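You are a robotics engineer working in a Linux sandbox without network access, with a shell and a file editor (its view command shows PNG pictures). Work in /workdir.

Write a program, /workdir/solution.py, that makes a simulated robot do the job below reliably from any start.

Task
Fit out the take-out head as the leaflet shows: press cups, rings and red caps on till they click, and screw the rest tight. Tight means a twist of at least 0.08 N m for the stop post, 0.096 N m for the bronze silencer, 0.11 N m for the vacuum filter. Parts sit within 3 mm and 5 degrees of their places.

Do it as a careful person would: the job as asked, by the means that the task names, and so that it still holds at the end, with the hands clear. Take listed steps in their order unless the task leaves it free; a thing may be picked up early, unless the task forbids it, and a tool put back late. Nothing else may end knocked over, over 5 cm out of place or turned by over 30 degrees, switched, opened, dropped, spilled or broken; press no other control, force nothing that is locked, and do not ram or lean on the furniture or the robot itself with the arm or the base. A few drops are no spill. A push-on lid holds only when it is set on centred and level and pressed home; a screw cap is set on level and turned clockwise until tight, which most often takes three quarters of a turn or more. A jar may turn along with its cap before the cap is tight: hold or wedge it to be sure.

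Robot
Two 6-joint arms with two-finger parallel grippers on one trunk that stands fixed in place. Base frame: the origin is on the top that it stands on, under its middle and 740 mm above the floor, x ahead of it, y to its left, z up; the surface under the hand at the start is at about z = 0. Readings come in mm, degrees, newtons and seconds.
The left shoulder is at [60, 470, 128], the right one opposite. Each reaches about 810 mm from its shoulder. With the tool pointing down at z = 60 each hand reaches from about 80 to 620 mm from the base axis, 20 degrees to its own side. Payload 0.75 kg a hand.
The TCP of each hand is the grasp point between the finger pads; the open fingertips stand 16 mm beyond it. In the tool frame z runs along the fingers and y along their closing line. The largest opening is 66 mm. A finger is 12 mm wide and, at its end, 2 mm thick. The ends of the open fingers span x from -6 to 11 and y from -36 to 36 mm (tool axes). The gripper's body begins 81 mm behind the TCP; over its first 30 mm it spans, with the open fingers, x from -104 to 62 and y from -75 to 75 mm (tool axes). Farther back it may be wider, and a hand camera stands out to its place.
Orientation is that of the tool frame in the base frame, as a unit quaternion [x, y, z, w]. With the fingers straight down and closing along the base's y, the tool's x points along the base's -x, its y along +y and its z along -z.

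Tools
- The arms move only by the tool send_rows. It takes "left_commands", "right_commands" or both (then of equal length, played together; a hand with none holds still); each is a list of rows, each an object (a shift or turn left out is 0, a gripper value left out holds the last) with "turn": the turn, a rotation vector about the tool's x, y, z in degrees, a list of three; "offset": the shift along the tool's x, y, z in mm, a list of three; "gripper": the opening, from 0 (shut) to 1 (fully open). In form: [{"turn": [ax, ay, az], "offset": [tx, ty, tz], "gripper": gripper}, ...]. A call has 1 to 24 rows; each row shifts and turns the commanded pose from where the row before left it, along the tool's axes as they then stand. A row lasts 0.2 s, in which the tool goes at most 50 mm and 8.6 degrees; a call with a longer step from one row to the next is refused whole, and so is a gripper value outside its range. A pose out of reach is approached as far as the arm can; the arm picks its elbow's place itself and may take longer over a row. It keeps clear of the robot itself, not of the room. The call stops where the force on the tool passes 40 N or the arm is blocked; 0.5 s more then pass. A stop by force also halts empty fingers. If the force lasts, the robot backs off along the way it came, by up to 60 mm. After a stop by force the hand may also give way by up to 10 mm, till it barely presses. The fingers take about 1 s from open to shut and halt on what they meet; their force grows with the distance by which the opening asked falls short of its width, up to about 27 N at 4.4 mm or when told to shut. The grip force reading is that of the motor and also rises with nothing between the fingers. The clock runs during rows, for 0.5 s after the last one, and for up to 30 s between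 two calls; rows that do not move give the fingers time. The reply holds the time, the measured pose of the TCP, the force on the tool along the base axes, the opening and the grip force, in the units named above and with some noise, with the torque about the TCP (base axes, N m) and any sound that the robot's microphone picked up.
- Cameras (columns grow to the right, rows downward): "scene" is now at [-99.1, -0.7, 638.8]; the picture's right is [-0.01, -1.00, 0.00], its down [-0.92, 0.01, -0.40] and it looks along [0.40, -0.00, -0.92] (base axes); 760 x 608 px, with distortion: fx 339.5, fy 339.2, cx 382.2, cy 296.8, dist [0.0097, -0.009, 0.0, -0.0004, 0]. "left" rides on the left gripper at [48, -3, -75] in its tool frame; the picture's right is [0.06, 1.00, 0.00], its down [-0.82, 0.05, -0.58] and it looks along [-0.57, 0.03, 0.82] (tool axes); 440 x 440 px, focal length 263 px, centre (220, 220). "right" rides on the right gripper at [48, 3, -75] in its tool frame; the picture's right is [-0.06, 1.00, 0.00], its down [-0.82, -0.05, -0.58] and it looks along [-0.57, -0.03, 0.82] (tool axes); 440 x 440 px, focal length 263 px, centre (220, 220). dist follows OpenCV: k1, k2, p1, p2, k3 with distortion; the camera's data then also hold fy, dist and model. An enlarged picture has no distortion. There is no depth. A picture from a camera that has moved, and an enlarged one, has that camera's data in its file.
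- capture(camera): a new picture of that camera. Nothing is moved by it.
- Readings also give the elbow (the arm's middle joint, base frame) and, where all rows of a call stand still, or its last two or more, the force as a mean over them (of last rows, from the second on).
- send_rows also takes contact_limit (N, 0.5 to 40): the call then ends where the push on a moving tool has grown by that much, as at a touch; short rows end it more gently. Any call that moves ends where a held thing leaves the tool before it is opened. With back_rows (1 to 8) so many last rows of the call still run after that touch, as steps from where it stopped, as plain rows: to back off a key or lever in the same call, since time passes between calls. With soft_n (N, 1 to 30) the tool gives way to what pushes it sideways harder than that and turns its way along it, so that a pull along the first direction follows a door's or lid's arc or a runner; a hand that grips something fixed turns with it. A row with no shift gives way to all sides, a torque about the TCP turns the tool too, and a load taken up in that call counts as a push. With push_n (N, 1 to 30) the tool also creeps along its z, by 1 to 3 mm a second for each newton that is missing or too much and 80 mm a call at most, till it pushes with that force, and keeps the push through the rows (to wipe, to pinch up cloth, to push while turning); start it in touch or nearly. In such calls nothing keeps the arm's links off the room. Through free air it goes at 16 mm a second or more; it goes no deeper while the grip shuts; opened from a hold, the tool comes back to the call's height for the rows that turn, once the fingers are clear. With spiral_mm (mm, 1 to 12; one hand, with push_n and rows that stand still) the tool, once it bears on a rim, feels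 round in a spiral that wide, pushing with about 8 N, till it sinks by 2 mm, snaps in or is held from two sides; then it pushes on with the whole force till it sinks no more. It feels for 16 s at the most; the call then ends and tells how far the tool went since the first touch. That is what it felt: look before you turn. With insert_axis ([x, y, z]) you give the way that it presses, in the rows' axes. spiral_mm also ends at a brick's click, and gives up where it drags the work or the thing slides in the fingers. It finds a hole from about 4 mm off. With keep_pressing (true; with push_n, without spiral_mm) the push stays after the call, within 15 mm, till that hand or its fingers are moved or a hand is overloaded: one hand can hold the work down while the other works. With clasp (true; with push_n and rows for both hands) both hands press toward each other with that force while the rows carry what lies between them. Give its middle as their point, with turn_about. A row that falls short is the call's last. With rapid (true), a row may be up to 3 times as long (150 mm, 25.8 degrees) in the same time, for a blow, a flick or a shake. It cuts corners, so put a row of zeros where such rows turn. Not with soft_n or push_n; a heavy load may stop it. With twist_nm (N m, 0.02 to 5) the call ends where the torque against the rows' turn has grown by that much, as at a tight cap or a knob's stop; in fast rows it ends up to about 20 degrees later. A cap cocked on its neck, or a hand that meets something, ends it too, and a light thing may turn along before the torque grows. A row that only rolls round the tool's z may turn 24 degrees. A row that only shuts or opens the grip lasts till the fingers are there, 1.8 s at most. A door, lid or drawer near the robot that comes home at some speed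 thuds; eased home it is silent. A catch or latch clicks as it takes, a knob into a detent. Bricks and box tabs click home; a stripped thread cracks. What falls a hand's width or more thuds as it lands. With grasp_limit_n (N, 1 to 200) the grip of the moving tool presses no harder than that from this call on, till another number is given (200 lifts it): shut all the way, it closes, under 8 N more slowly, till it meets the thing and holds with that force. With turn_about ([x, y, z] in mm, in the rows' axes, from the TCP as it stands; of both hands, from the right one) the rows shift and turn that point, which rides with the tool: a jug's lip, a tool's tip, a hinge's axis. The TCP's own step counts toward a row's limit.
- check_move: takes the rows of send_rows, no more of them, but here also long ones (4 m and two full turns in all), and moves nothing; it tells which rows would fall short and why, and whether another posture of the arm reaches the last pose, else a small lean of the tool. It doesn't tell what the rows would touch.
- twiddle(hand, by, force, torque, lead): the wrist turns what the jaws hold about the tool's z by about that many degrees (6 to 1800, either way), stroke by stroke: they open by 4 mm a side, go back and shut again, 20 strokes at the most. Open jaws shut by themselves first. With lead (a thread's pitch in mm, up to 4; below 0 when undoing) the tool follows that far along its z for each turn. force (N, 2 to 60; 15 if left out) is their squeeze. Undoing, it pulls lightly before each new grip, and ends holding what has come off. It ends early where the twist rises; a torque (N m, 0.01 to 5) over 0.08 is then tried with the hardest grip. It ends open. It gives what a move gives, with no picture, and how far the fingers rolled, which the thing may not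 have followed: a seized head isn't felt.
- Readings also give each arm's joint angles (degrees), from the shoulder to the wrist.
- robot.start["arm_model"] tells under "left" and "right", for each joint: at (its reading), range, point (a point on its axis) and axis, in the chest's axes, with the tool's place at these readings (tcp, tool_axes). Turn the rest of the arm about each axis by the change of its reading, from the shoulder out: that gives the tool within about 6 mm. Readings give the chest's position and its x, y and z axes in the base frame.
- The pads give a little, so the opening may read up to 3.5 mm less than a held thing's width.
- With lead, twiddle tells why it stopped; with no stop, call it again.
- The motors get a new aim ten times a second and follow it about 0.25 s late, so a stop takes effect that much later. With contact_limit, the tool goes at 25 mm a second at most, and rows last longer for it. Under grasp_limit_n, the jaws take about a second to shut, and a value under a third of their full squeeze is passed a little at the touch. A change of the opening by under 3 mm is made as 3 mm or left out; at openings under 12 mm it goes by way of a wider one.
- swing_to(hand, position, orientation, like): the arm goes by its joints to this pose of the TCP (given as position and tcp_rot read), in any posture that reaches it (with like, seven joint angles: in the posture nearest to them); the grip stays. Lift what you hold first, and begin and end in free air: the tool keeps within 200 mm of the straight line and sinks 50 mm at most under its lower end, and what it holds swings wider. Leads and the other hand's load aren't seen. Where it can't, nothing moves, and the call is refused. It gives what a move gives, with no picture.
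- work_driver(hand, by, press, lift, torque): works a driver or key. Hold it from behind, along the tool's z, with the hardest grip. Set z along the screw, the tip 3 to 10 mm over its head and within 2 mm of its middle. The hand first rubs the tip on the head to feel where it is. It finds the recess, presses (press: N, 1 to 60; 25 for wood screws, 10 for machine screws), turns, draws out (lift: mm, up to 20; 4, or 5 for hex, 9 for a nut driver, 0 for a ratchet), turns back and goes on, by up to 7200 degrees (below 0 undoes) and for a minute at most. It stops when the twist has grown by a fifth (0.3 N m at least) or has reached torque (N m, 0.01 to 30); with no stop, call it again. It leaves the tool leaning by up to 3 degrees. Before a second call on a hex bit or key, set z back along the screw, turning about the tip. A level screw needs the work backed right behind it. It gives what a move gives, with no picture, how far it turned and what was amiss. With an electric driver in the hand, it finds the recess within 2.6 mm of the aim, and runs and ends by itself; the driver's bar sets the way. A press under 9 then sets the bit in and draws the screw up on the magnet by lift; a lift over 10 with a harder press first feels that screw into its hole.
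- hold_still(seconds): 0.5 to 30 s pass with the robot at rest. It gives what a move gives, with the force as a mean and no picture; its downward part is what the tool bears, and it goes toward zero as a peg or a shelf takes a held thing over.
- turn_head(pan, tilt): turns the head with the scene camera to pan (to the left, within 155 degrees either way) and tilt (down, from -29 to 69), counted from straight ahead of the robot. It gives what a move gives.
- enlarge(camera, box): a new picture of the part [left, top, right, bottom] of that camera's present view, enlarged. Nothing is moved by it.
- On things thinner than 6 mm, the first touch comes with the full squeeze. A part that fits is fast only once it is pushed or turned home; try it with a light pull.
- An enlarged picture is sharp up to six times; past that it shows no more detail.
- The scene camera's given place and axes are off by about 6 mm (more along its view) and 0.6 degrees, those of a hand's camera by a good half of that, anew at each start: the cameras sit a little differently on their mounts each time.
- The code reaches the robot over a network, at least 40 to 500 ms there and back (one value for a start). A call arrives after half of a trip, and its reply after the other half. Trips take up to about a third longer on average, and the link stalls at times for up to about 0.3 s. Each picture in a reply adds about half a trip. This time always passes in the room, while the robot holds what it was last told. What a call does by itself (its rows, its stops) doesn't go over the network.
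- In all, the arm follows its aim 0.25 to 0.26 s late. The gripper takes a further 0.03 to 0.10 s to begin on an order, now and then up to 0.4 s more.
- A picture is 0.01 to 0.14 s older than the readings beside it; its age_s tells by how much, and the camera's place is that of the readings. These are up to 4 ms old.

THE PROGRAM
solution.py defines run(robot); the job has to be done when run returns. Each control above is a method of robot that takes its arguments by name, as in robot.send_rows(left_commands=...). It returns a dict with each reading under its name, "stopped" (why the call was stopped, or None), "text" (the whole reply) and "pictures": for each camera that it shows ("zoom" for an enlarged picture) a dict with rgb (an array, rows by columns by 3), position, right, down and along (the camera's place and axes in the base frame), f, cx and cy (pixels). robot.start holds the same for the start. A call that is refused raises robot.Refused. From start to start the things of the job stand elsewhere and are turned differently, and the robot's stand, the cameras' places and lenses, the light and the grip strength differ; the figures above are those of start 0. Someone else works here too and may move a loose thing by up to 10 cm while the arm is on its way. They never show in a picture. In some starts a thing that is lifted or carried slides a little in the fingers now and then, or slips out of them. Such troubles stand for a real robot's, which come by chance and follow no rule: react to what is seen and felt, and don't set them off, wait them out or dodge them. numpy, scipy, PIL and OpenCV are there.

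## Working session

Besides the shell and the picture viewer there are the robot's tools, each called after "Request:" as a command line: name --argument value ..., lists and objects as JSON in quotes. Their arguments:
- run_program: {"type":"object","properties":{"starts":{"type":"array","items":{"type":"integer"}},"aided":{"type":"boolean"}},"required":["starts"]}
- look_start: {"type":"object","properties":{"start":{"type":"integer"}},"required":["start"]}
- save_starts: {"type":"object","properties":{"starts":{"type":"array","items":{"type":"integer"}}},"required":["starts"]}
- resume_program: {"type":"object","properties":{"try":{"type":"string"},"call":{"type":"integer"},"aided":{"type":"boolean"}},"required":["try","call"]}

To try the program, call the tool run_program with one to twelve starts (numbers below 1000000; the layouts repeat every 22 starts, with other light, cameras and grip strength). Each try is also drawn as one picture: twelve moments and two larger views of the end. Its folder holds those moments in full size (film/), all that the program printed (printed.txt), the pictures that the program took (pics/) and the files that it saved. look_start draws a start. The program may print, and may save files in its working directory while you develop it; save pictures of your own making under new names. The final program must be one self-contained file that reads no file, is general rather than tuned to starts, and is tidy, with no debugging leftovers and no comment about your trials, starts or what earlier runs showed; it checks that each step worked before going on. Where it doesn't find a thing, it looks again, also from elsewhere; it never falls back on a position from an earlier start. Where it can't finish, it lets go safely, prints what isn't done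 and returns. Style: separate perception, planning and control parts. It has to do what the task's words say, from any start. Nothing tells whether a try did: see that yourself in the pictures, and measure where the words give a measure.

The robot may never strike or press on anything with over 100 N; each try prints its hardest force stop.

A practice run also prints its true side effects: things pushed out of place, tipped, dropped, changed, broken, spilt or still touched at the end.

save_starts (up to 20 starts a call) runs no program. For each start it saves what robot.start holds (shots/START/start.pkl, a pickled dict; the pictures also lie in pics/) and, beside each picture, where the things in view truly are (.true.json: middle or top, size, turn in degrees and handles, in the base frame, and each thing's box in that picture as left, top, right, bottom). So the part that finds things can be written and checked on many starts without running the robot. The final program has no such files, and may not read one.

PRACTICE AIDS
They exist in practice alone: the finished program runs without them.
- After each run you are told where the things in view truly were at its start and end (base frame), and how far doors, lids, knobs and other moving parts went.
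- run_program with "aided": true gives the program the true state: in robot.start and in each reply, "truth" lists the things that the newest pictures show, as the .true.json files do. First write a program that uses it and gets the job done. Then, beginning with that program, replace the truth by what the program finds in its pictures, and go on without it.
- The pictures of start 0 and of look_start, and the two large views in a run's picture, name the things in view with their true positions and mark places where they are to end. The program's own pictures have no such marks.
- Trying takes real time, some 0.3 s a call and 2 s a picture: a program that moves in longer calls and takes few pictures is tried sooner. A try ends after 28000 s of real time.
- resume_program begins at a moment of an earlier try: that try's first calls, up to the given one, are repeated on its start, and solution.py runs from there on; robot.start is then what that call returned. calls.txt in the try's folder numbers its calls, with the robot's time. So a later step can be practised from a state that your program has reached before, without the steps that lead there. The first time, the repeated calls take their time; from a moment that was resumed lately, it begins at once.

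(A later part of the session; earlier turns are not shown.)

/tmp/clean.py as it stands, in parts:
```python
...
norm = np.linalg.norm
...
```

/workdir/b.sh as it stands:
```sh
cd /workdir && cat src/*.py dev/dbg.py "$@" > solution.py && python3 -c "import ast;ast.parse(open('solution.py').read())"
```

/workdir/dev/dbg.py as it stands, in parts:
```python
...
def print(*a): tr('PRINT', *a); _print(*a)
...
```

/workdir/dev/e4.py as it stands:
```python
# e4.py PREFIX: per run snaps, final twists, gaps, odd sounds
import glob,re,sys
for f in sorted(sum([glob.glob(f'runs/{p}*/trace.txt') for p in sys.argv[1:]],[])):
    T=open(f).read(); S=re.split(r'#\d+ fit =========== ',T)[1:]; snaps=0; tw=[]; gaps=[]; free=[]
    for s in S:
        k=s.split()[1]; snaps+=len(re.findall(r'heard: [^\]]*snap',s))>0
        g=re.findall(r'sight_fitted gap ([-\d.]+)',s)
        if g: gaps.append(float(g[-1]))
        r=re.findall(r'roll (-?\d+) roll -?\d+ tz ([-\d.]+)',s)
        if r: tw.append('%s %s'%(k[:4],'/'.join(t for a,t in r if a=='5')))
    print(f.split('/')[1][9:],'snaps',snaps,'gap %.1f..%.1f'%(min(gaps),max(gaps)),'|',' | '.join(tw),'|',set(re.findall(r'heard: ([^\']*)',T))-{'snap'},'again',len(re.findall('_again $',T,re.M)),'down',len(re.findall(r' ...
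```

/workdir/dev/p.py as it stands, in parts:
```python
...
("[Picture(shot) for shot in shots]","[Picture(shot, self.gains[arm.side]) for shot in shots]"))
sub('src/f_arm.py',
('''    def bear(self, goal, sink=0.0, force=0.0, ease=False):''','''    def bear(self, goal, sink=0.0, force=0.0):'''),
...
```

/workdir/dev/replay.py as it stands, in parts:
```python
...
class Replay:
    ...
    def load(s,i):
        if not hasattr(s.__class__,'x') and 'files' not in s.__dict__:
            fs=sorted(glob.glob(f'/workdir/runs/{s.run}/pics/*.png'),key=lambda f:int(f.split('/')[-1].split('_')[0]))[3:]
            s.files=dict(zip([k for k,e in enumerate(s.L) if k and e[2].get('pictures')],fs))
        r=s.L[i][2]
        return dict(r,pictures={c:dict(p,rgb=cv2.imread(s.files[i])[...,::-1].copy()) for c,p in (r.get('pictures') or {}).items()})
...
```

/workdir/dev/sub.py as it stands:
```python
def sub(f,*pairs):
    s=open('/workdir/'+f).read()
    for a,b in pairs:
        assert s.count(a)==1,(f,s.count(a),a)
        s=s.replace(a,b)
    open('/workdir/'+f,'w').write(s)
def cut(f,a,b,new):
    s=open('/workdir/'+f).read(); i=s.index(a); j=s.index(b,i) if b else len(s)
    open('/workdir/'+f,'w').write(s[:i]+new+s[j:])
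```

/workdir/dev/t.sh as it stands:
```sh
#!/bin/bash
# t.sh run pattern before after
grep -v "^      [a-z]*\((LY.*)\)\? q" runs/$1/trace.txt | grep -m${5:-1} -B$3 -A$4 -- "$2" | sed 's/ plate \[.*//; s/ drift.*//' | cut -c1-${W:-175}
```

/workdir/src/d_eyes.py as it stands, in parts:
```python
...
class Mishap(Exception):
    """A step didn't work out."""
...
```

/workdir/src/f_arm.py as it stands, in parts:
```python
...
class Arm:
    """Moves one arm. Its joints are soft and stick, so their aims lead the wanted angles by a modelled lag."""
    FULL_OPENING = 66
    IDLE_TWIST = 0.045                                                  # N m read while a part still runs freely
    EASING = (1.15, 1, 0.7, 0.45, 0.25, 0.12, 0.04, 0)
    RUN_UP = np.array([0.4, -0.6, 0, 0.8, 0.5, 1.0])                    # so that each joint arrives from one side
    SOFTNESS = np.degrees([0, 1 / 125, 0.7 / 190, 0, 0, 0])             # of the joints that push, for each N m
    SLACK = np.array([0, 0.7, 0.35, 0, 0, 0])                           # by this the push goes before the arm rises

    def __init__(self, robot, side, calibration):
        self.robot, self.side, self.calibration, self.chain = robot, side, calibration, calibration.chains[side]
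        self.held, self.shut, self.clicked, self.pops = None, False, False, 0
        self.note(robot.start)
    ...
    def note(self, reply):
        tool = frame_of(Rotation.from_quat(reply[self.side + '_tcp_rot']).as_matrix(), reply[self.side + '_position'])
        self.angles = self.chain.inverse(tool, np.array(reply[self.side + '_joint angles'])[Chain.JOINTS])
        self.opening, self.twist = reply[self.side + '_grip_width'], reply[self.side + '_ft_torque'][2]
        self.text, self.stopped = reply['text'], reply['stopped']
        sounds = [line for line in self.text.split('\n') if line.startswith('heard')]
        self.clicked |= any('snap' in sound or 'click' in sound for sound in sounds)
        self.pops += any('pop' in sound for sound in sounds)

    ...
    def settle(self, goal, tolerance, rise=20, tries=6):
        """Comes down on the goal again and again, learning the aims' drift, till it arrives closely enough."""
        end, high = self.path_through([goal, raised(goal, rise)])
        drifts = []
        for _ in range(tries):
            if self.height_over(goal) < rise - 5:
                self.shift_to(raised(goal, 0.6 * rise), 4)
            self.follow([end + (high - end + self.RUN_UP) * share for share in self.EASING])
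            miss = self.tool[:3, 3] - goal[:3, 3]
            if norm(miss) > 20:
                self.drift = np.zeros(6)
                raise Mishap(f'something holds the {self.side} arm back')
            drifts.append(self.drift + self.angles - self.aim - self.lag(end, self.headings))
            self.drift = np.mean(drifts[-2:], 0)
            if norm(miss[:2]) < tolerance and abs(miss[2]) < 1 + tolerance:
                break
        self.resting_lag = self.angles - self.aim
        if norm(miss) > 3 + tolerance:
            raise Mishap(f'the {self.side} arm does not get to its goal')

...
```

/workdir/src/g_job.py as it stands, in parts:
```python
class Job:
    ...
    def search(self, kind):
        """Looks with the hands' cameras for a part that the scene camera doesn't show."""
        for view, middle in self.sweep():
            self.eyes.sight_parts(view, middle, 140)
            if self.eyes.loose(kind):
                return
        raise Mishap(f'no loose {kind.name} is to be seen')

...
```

```bash
cd /workdir; python3 dev/e4.py 038; for s in 888 910 886 901; do echo == $s; W=170 dev/t.sh 038_start$s "Setback" 8 14 | grep -v "plan_route\|reachable"; done
```

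```text
881 snaps 10 gap -0.8..0.7 | sile 0.19/0.26 | filt 0.16/0.20/0.29 | post 0.18/0.12/0.22/0.24 | post 0.15/0.16/0.15/0.26 | set() again 0 down 4
883 snaps 10 gap -0.9..0.5 | sile 0.17/0.24/0.24 | filt 0.23/0.27 | post 0.23/0.22 | post 0.23/0.32 | set() again 0 down 5
885 snaps 10 gap -1.1..0.8 | sile 0.16/0.21/0.33 | filt 0.11/0.21/0.31 | post 0.17/0.16/0.35 | post 0.25/0.31 | set() again 0 down 4
886 snaps 10 gap -0.8..1.0 | sile 0.36 | filt 0.12/0.25/0.23/0.44 | post 0.18/0.19/0.20 | post 0.16/0.19/0.18/0.31 | set() again 0 down 4
888 snaps 10 gap -1.0..0.9 | sile 0.14/0.27/0.40 | filt 0.14/0.17/0.25/0.17/0.36 | post 0.11/0.12/0.22/0.23 | post 0.22/0.20 | set() again 1 down 4
889 snaps 10 gap -0.3..0.8 | sile 0.14/0.37 | filt 0.28/0.36 | post 0.10/0.22/0.23 | post 0.17/0.14/0.12/0.22/0.18/0.22 | set() again 0 down 5
891 snaps 10 gap -0.6..0.7 | sile 0.08/0.13/0.22/0.16/0.25 | filt 0.15/0.24/0.34 | post 0.16/0.25/0.15 | post 0.31 | set() again 1 down 5
893 snaps 10 gap -0.7..0.7 | sile 0.18/0.17/0.27 | filt 0.18/0.19/0.48 | post 0.22/0.29 | post 0.20/0.09/0.14/0.24 | set() again 0 down 5
895 snaps 10 gap -0.5..0.9 | sile 0.24/0.23 | filt 0.17/0.22/0.25 | post 0.24/0.23 | post 0.14/0.17/0.26 | set() again 1 down 3
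897 snaps 10 gap -0.6..0.7 | sile 0.23/0.33 | filt 0.26/0.27 | post 0.21/0.21 | post 0.13/0.24/0.30 | set() again 1 down 3
901 snaps 10 gap -0.6..0.7 | sile 0.19/0.10/0.21/0.03/0.26/0.20/0.17/0.32 | filt 0.23/0.34 | post 0.13/0.22/0.13/0.21 | post 0.16/0.34 | set() again 0 down 7
910 snaps 10 gap -0.5..1.1 | sile 0.21/0.23/0.25 | filt 0.28/0.28 | post 0.10/0.12/0.18/0.24/0.24 | post 0.13/0.18/0.14/0.20/0.19 | set() again 0 down 4
== 888
#203 fit =========== centring ring (-28, -102) t=343
#203 pick ring q1.00 [ 178.6 -188.6   18. ]
   #208 settle miss [-0.19  0.42  0.5 ]
   #209 sight_around ring q0.97 [ 176.1 -188.6   19.9] moved [-2.47  0.07  1.86] n=10
   #210 settle miss [ 0.72 -0.45  0.25]
PRINT Setback: the centring ring is not between the fingers
   #216 sight_plate scene True sup 1.00 len 560 m 893 w 1.00 step [-0.31 -0.25 -0.18  0.17  0.53 -0.11]
   #216 survey
#217 fit =========== centring ring (-28, -102) t=369
#217 pick ring q1.00 [ 239.1 -154.2   18.1]
   #220 settle miss [-0.49  0.88  0.75]
   #221 sight_around ring q1.00 [ 237.2 -154.5   19.4] moved [-1.85 -0.31  1.28] n=10
   #224 settle miss [ 0.48 -0.83 -0.22]
   #225 sight_again ring q1.00 [ 236.5 -154.7   18.9] sup 1.00 len 136 m 201 w 1.00 step [-0.64 -0.23 -0.42  0.13 -0.15 -0.  ]
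   #227 pick right w 37.3 held [ 0.15  0.   30.74] pivot 0
== 910
   #50 survey
#51 fit =========== suction cup (-28, -102) t=78
#51 pick cup q1.00 [291.  264.1  12.6]
   #54 settle miss [ 1.76 -1.82  3.14]
   #55 sight_around cup q1.00 [289.4 264.7  13.4] moved [-1.61  0.68  0.79] n=14
   #56 settle miss [0.18 0.59 0.29]
PRINT Setback: the suction cup is not between the fingers
   #62 sight_plate scene True sup 1.00 len 440 m 610 w 1.00 step [-0.06  0.92 -0.1  -0.01 -0.29 -0.22]
   #62 survey
#63 fit =========== suction cup (-28, -102) t=95
#63 pick cup q1.00 [198.9 292.4  12.5]
   #66 settle miss [ 0.1  -0.07 -1.2 ]
   #67 sight_around cup q0.98 [196.8 292.9  14.1] moved [-2.1   0.47  1.6 ] n=14
   #70 settle miss [ 0.2   0.71 -0.53]
   #71 sight_again cup q0.98 [196.9 292.7  13.2] sup 1.00 len 91 m 154 w 1.00 step [ 0.06 -0.17 -0.9  -0.01  0.14 -0.  ]
   #73 pick left w 12.2 held [-0.03 -0.   22.67] pivot -0
== 886
#110 fit =========== suction cup (-28, -34) t=160
#110 pick cup q1.00 [131.4 235.8  12.8]
   #115 settle miss [ 0.02 -0.87 -1.01]
   #116 sight_around cup q0.95 [130.9 236.1  14.6] moved [-0.46  0.33  1.76] n=13
   #123 settle miss [-0.43 -0.67 -0.57]
PRINT Setback: the suction cup is not between the fingers
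   #129 sight_plate scene True sup 1.00 len 462 m 706 w 1.00 step [-0.13  0.43  0.33  0.06  0.55  0.05]
   #129 survey
#130 fit =========== suction cup (-28, -34) t=193
#130 pick cup q0.97 [156.3 172.5  12.7]
   #133 settle miss [ 0.08 -0.03 -0.13]
   #134 sight_around cup q1.00 [155.5 172.8  14.3] moved [-0.76  0.37  1.61] n=13
   #135 settle miss [ 0.27  0.21 -0.25]
   #136 sight_again cup q1.00 [155.7 172.7  13.4] sup 0.99 len 87 m 147 w 1.00 step [ 0.11 -0.12 -0.91 -0.05  0.1   0.  ]
   #138 pick left w 11.8 held [ 0.44 -0.   22.27] pivot 0
#139 set_down left for right
== 901
   #71 set_down cup q1.00 [276.  -24.   12.5]
#72 pick cup q1.00 [276.  -24.   12.5]
   #77 settle miss [0.72 0.62 0.42]
   #78 sight_around cup q0.95 [275.9 -26.2  13.7] moved [-0.14 -2.21  1.16] n=14
   #79 settle miss [ 0.51 -0.04  0.62]
PRINT Setback: the suction cup is not between the fingers
   #85 sight_plate scene True sup 1.00 len 440 m 629 w 1.00 step [ 0.53 -0.07 -0.14 -0.09 -0.4  -0.59]
   #85 survey
#86 fit =========== suction cup (-28, -102) t=156
#86 pick cup q1.00 [149.8 183.2  12.6]
   #89 settle miss [-0.07 -0.   -0.22]
   #90 sight_around cup q1.00 [148.3 182.9  13.8] moved [-1.51 -0.32  1.15] n=14
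   #91 settle miss [-0.19  0.72  1.48]
   #92 sight_again cup q1.00 [148.6 183.3  13.8] sup 1.00 len 92 m 156 w 1.00 step [ 0.39  0.43  0.06 -0.03 -0.06  0.  ]
   #94 pick left w 12.0 held [ 0.31 -0.   24.01] pivot 0
#95 set_down left for right
```

```bash
cd /workdir; grep -n -m2 -B22 -A14 "Setback" runs/038_start883/trace.txt | grep -v "      [a-z]* q" | cut -c1-190
```

```text
115-   #114 settle miss [ 0.09  0.58 -0.4 ] drift [ 0.02 -0.57 -0.35 -0.04 -0.12 -0.05]
116-   #115 sight_again cup q0.98 [266.5 267.1  13.1] sup 1.00 len 87 m 153 w 1.00 step [ 0.06 -0.05 -0.95  0.   -0.05  0.  ]
117-   #117 pick left w 12.3 held [ 0.35 -0.   23.12] pivot 0
118-#118 set_down left for right
119-   #118 reachable left roll -60 lean 0 place [252.   0.   0.] clr 15.3 cost -32.1 rank 0
120-   #118 plan_route n 12 clr 69 to [508. -68. 135. -60.   0.   0.]
121-   #120 settle miss [ 0.15  0.79 -1.43] drift [ 0.21 -0.48 -0.23 -0.68 -0.11  0.18]
122-   #121 sight_held True foot [ 0.29  0.85 23.78] pivot -1.5 sup 0.93 len 63 m 110 w 0.68 step [ 0.05  0.03 -0.06  0.14 -0.02  0.  ]
123-   #122 settle miss [ 0.66 -0.73  1.29] drift [ 0.14 -0.54 -0.38 -0.57 -0.13  0.17]
124-   #123 bear {'sink': 2.5} [1.73 1.05 3.63] F [-1.0, 2.3, 2.9] w 12.3
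125-   #124 bear {'sink': 2.5} [1.83 1.48 0.71] F [1.5, -1.5, 5.0] w 12.3
126-   #125 bear {'sink': 2.5} [ 2.14  1.59 -0.39] F [1.2, -4.0, 9.1] w 12.3
127-   #126 bear {'sink': 2.5} [ 2.35  1.29 -0.49] F [1.3, -3.1, 10.5] w 12.0
128-   #129 set_down cup q1.00 [252.    0.   12.5]
129-#130 pick cup q1.00 [252.    0.   12.5]
130-   #129 plan_route n 20 clr 76 to [230.   0. 230.   0.   0.   0.]
131-   #131 reachable right roll -15 lean 0 place None clr 12.0 cost -9.0 rank 0
132-   #132 plan_route n 20 clr 55 to [509.  68. 135. -15.   0.  -0.]
133-   #134 settle miss [ 0.88 -0.15 -1.35] drift [ 0.24 -0.27 -0.04 -0.92 -0.18  0.36]
134-   #135 sight_around cup q0.95 [254.8   1.4  13.2] moved [2.82 1.43 0.67] n=13
135-   #138 settle miss [-0.63  0.37  0.73] drift [ 0.16 -0.32 -0.03 -1.    0.    0.66]
136-   #139 sight_again cup q0.95 [254.4   1.3  11.6] sup 1.00 len 88 m 149 w 1.00 step [-0.36 -0.08 -1.57  0.15 -0.05  0.  ]
137:PRINT Setback: the right arm does not get to its goal
138-   #148 plan_route n 20 clr 26 to [230.   0. 230.   0.   0.   0.]
139-   #152 sight_plate scene True sup 1.00 len 422 m 664 w 1.00 step [ 1.11 -0.9  -0.75 -0.02  0.23  0.12] plate [186.93 -80.14  25.12] 
140-   #152 survey plate [186.93 -80.14  25.12] leaflet [ 350. -110.   -2.]
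154-#153 fit =========== suction cup (-28, -34) t=242
155-#153 pick cup q1.00 [279.1 -15.9  12.7]
156-   #153 reachable right roll 0 lean 0 place None clr 21.7 cost -9.5 rank 0
157-   #154 plan_route n 19 clr 55 to [505.  64. 135.   0.   0.   0.]
158:PRINT Setback: something holds the right arm back
159-   #157 plan_route n 20 clr 57 to [230.   0. 230.   0.   0.   0.]
160-   #161 sight_plate scene True sup 1.00 len 422 m 657 w 1.00 step [ 1.02 -0.79 -0.3  -0.03  0.15  0.13] plate [186.79 -80.08  25.13] 
161-   #161 survey plate [186.79 -80.08  25.13] leaflet [ 350. -110.   -2.]
```

```bash
cd /workdir; python3 - <<'E'
import pickle,numpy as np
L=pickle.load(open('runs/038_start883/log.pkl','rb'))
for i in list(range(134,170)):
    n,a,r=L[i]
    rows=a.get('right_commands')
    print(i,n,len(rows) if rows else '', r.get('right_position'), r.get('right_joint angles'), r.get('right_force'), r.get('right_grip_width'), r.get('stopped'))
    t=r.get('text','')
    x=[l for l in t.split('\n') if not l.startswith(('left','right','chest','t:','head'))][:4]
    if x and n!='enlarge': print('    ',x)
E
sed -n 161,185p runs/038_start883/trace.txt | cut -c1-170| grep -v "      [a-z]* q"; cat dev/pic.py
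```

```text
134 send_rows 9 [249.7, -10.8, 88.5] [66.0, 32.8, 0.0, 68.8, 4.0, 81.4, 14.8] [1.6, 3.5, 5.4] 36.1 None
135 capture  None None None None None
     ['taken']
136 send_rows 8 [253.3, -9.9, 30.6] [65.7, 36.7, 0.0, 73.4, 4.0, 72.8, 15.6] [1.2, 4.0, 4.9] 36.1 None
137 send_rows 6 [252.2, -7.4, 48.0] [65.8, 35.7, 0.0, 71.7, 4.3, 75.3, 15.2] [-0.4, -2.2, -7.1] 36.1 None
138 send_rows 8 [251.8, -8.4, 31.3] [65.9, 36.6, 0.0, 73.6, 4.1, 72.3, 15.6] [1.5, 4.2, 4.7] 36.1 None
139 enlarge  None None None None None
140 send_rows 5 [252.1, -8.3, 45.5] [65.8, 35.8, 0.0, 72.1, 4.1, 74.9, 15.1] [0.0, -1.9, -7.8] 36.1 None
141 send_rows 8 [251.0, -4.6, 40.3] [66.0, 35.9, 0.0, 73.0, 4.5, 72.6, 15.2] [-0.7, 4.4, 16.7] 35.6 None
142 send_rows 3 [251.4, -9.1, 43.1] [66.0, 35.8, 0.0, 72.6, 3.8, 74.4, 15.4] [-3.4, -5.6, -5.0] 36.1 None
143 send_rows 8 [247.1, -4.5, 38.4] [66.5, 35.7, 0.0, 73.7, 4.3, 72.2, 16.0] [-4.2, 7.0, 24.3] 35.3 None
144 send_rows 4 [251.3, -10.5, 42.4] [65.9, 35.6, 0.0, 73.1, 3.8, 74.2, 15.1] [-5.9, -7.2, -1.8] 35.8 None
145 send_rows 8 [250.3, -9.0, 37.1] [66.0, 36.0, 0.0, 73.5, 4.1, 73.1, 15.9] [-3.3, 5.0, 34.0] 35.8 None
146 send_rows 4 [256.4, -9.8, 42.8] [65.6, 35.9, 0.0, 72.4, 3.5, 74.3, 15.0] [-5.9, -7.6, 1.8] 35.8 None
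147 send_rows 8 [253.5, -9.4, 37.1] [65.6, 36.0, 0.0, 73.4, 4.1, 73.1, 15.5] [-5.3, -0.5, 38.6] 35.8 None
148 send_rows 11 [259.8, -11.3, 113.4] [65.1, 34.2, 0.0, 61.7, 3.4, 88.7, 14.5] [-0.7, -1.4, -6.2] 36.1 None
149 send_rows 21 [281.7, -460.5, 217.8] [-1.6, -23.5, 0.0, 115.5, 4.5, 91.9, -0.4] [0.5, -0.2, -8.3] 36.1 None
150 enlarge  None None None None None
151 enlarge  None None None None None
152 enlarge  None None None None None
153 check_move 17 None None None None None
     ['every row is in reach']
154 send_rows 1 [282.6, -461.5, 219.3] [-1.9, -23.6, 0.0, 115.2, 4.5, 91.9, -0.5] [2.1, 1.3, -5.0] 36.1 None
155 send_rows 20 [277.8, -27.5, 118.4] [62.4, 31.9, 0.0, 64.7, 3.4, 87.5, -0.3] [-7.6, -14.5, -3.4] 36.1 None
156 send_rows 9 [280.0, -29.4, 66.0] [62.1, 33.9, 0.0, 71.3, 3.6, 78.9, -0.7] [0.4, 3.1, 4.2] 36.1 None
157 send_rows 10 [281.8, -31.8, 143.8] [62.1, 30.6, 0.0, 61.9, 2.6, 91.1, -0.5] [-0.6, -1.0, -7.7] 36.1 None
158 send_rows 21 [274.2, -460.3, 236.6] [-1.4, -26.3, 0.0, 114.0, 4.3, 94.1, 0.6] [0.5, 0.8, -7.7] 36.1 None
159 enlarge  None None None None None
160 enlarge  None None None None None
161 enlarge  None None None None None
162 check_move  None None None None None
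     ['every row is in reach']
163 check_move  None None None None None
     ['every row is in reach']
164 send_rows  [274.7, -461.6, 238.2] [-1.9, -26.4, 0.0, 113.7, 4.4, 94.2, 0.6] [2.1, 0.8, -4.4] 36.1 None
165 send_rows  [275.0, -461.9, 238.8] [-1.9, -26.4, 0.0, 113.7, 4.4, 94.2, 0.6] [1.4, 1.6, -3.8] 36.1 None
166 send_rows  [275.0, -461.9, 239.2] [-1.9, -26.5, 0.0, 113.6, 4.4, 94.2, 0.6] [2.2, 0.6, -1.9] 36.1 None
167 capture  None None None None None
     ['taken']
168 send_rows  [274.7, -461.9, 239.5] [-1.9, -26.5, 0.0, 113.6, 4.4, 94.2, 0.6] [2.9, 0.9, -1.6] 36.1 None
169 send_rows  [274.7, -461.9, 239.7] [-1.9, -26.5, 0.0, 113.5, 4.4, 94.2, 0.6] [2.0, 0.4, -1.7] 36.1 None
   #161 survey plate [186.79 -80.08  25.13] leaflet [ 350. -110.   -2.]
#162 fit =========== suction cup (-28, -34) t=261
#162 pick cup q1.00 [318.5 279.7  12.2]
   #163 reachable left roll -15 lean 0 place None clr 26.2 cost -0.0 rank 1
   #164 plan_route n 9 clr 79 to [322. -36. 135. -15.   0.  -0.]
   #166 settle miss [-1.65 -0.51 -0.68] drift [-0.04 -0.82  0.12  0.22 -0.62  0.15]
   #167 sight_around cup q1.00 [317.6 279.5  13.5] moved [-0.85 -0.15  1.26] n=13
   #170 settle miss [0.15 0.44 0.71] drift [ 0.09 -0.62 -0.32  0.11 -0.09  0.11]
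   #171 sight_again cup q1.00 [317.6 279.5  12.8] sup 1.00 len 86 m 151 w 1.00 step [ 0.03 -0.07 -0.67  0.02 -0.    0.  ]
   #173 pick left w 12.3 held [ 0.41 -0.   23.63] pivot 0
#174 set_down left for right
   #175 reachable left roll -30 lean 0 place [170.24 -25.98  32.  ] clr 13.6 cost -29.2 rank 1
# pic.py RUN call... : montage of the pictures of these calls -> v/a.png
import sys,glob,pickle,cv2,numpy as np
def files(run):
    L=pickle.load(open(f'/workdir/runs/{run}/log.pkl','rb'))
    fs=sorted(glob.glob(f'/workdir/runs/{run}/pics/*.png'),key=lambda f:int(f.split('/')[-1].split('_')[0]))
    ks=[k for k,e in enumerate(L) if k and e[2].get('pictures')]
    return L,dict(zip(ks,fs[-len(ks):]))
if __name__=='__main__':
    L,F=files(sys.argv[1]); ims=[cv2.resize(cv2.imread(F[int(k)]),(500,500)) for k in sys.argv[2:]]
    while len(ims)%3 and len(ims)>3: ims.append(ims[0]*0)
    cv2.imwrite('/workdir/v/a.png',np.vstack([np.hstack(ims[i:i+3]) for i in range(0,len(ims),3)]))
```

```bash
cd /workdir; cat > dev/e13.py <<'E'
import pickle,numpy as np,glob,re,sys
out=[]
for d in sorted(sum([glob.glob(f'runs/{p}_start*') for p in sys.argv[1:]],[])):
    L=pickle.load(open(d+'/log.pkl','rb')); prev=0; last=''
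    for line in open(d+'/trace.txt'):
        m=re.match(r'\s*#(\d+) (\w+)',line)
        if not m: continue
        k=int(m[1])
        if m[2]=='settle':
            mz=float(re.search(r'miss \[(.*?)\]',line)[1].split()[2])
            side='left' if 'left_commands' in L[k][1] else 'right'
            at=[i for i in range(prev+1,k+1) if L[i][0]=='send_rows' and len(L[i][1].get(side+'_commands') or []) in (8,9) and abs(L[i][2][side+'_position'][2]-L[k][2][side+'_position'][2])<11 and L[i][2][side+'_force'][2]>-1]
            if at:
                zs=[L[i][2][side+'_position'][2]-L[k][2][side+'_position'][2]+mz for i in at]
                out.append((d[5:],k,last=='plan_route',np.round(zs,1),[L[i][2][side+'_force'][2] for i in at]))
        prev=k; last=m[2]
for hov in (True,False):
    o=[x for x in out if x[2]==hov]; z=np.array([x[3].max() for x in o])
    print('hover' if hov else 'fine',len(o),np.percentile(z,[50,90,99,99.7]).round(1))
    for x in sorted(o,key=lambda x:-x[3].max())[:10]: print('  ',x)
    f=np.array([max(x[4]) for x in o]); print(' F',np.percentile(f,[50,90,99,100]))
E
python3 dev/e13.py 035 037 038
```

```text
hover 1648 [0.1 3.2 8.4 9.4]
   ('038_start889', 8, True, array([12.2]), [7.5])
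   ('038_start897', 696, True, array([10.9,  0.5]), [4.8, 5.7])
   ('035_start455', 581, True, array([10.2,  0. ]), [4.6, 3.5])
   ('038_start888', 720, True, array([10., -0.]), [4.0, 4.6])
   ('037_start665', 658, True, array([9.9, 0.9]), [3.9, 4.8])
   ('037_start661', 676, True, array([ 9.4, -0.1]), [4.9, 3.9])
   ('037_start680', 667, True, array([9.3, 1.4]), [4.6, 5.4])
   ('038_start886', 648, True, array([9.2, 0.6]), [4.9, 5.7])
   ('035_start461', 639, True, array([9. , 1.1]), [4.8, 5.3])
   ('038_start895', 645, True, array([ 9. , -1.5]), [6.0, 5.5])
 F [5.4 6.5 7.3 8. ]
fine 1473 [0.5 1.4 2.5 3.2]
   ('038_start901', 520, False, array([ 5.7, -0.7, -0.4, -0.3,  1.3, -2. ]), [5.1, 4.7, 4.8, 2.6, 6.2, 4.1])
   ('037_start665', 484, False, array([ 4.9, -0.8]), [5.3, 3.5])
   ('038_start901', 66, False, array([ 3.9, -1.4]), [4.4, 4.0])
   ('038_start893', 509, False, array([3.8, 0.1]), [5.9, 4.9])
   ('037_start661', 373, False, array([ 3.3, -0.9]), [4.7, 5.4])
   ('038_start901', 574, False, array([-5.6,  2.1,  3. ,  0.7]), [1.4, 3.9, 5.0, 4.9])
   ('035_start446', 456, False, array([ 2.7, -1.2]), [4.2, 4.7])
   ('035_start452', 838, False, array([ 2.7, -1.3,  1.2]), [5.8, 5.5, 4.5])
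   ('037_start674', 744, False, array([-1.8,  2.7, -0.2]), [4.8, 5.2, 4.9])
   ('035_start440', 68, False, array([2.6]), [4.4])
 F [5.4 6.7 7.8 9. ]
```

```bash
cd /workdir; python3 - <<'E'
import sys; sys.path.insert(0,'dev')
from sub import sub
sub('src/f_arm.py',
("""        self.text, self.stopped = reply['text'], reply['stopped']
""","""        self.push, self.text, self.stopped = reply[self.side + '_force'][2], reply['text'], reply['stopped']
"""),
("""            if norm(miss) > 20:
""","""            if miss[2] > 3 and self.push > self.FRICTION:
                raise Mishap(f'the {self.side} hand has come down on something')
            if norm(miss) > 20:
"""),
("""    EASING = (""","""    FRICTION = 12                                                       # N that a free hand may read as a push
    EASING = ("""))
E
./b.sh; grep -n "Setback\|fit ===\|set_down " runs/038_start901/trace.txt | cut -c1-120 | head -50
```

```text
62:#51 fit =========== suction cup (-28, -102) t=91
71:#60 set_down left for right
79:   #71 set_down cup q1.00 [276.  -24.   12.5]
87:PRINT Setback: the suction cup is not between the fingers
105:#86 fit =========== suction cup (-28, -102) t=156
114:#95 set_down left for right
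122:   #104 set_down cup q1.00 [276.  -24.   12.5]
152:#149 fit =========== suction cup (-28, -34) t=260
166:#170 set_down left for left
175:   #180 set_down cup(LY 0.0) q1.00 [372. 420.  11.]
184:#196 set_down left for left
191:   #206 set_down cup q1.00 [372.  420.   12.5]
200:#216 set_down left for right
209:   #227 set_down cup q1.00 [264.    0.   12.5]
239:#268 fit =========== suction cup (-28, 34) t=468
267:#313 fit =========== suction cup (-28, 102) t=541
293:#350 fit =========== centring ring (-28, -102) t=598
323:#393 fit =========== centring ring (-28, -34) t=662
357:#444 fit =========== centring ring (-28, 34) t=735
393:#493 fit =========== centring ring (-28, 102) t=805
421:#536 fit =========== blanking cap (36, -22) t=873
431:#551 set_down left for right
440:   #561 set_down cap q1.00 [276.  24.  10.]
468:#609 fit =========== blanking cap (36, 22) t=998
497:#647 fit =========== bronze silencer (36, -72) t=1055
538:#701 fit =========== vacuum filter (36, 70) t=1164
572:#753 fit =========== stop post (36, -124) t=1278
581:#765 set_down left for right
591:   #778 set_down post q1.00 [276. -24.  21.]
627:#834 fit =========== stop post (36, 124) t=1429
```

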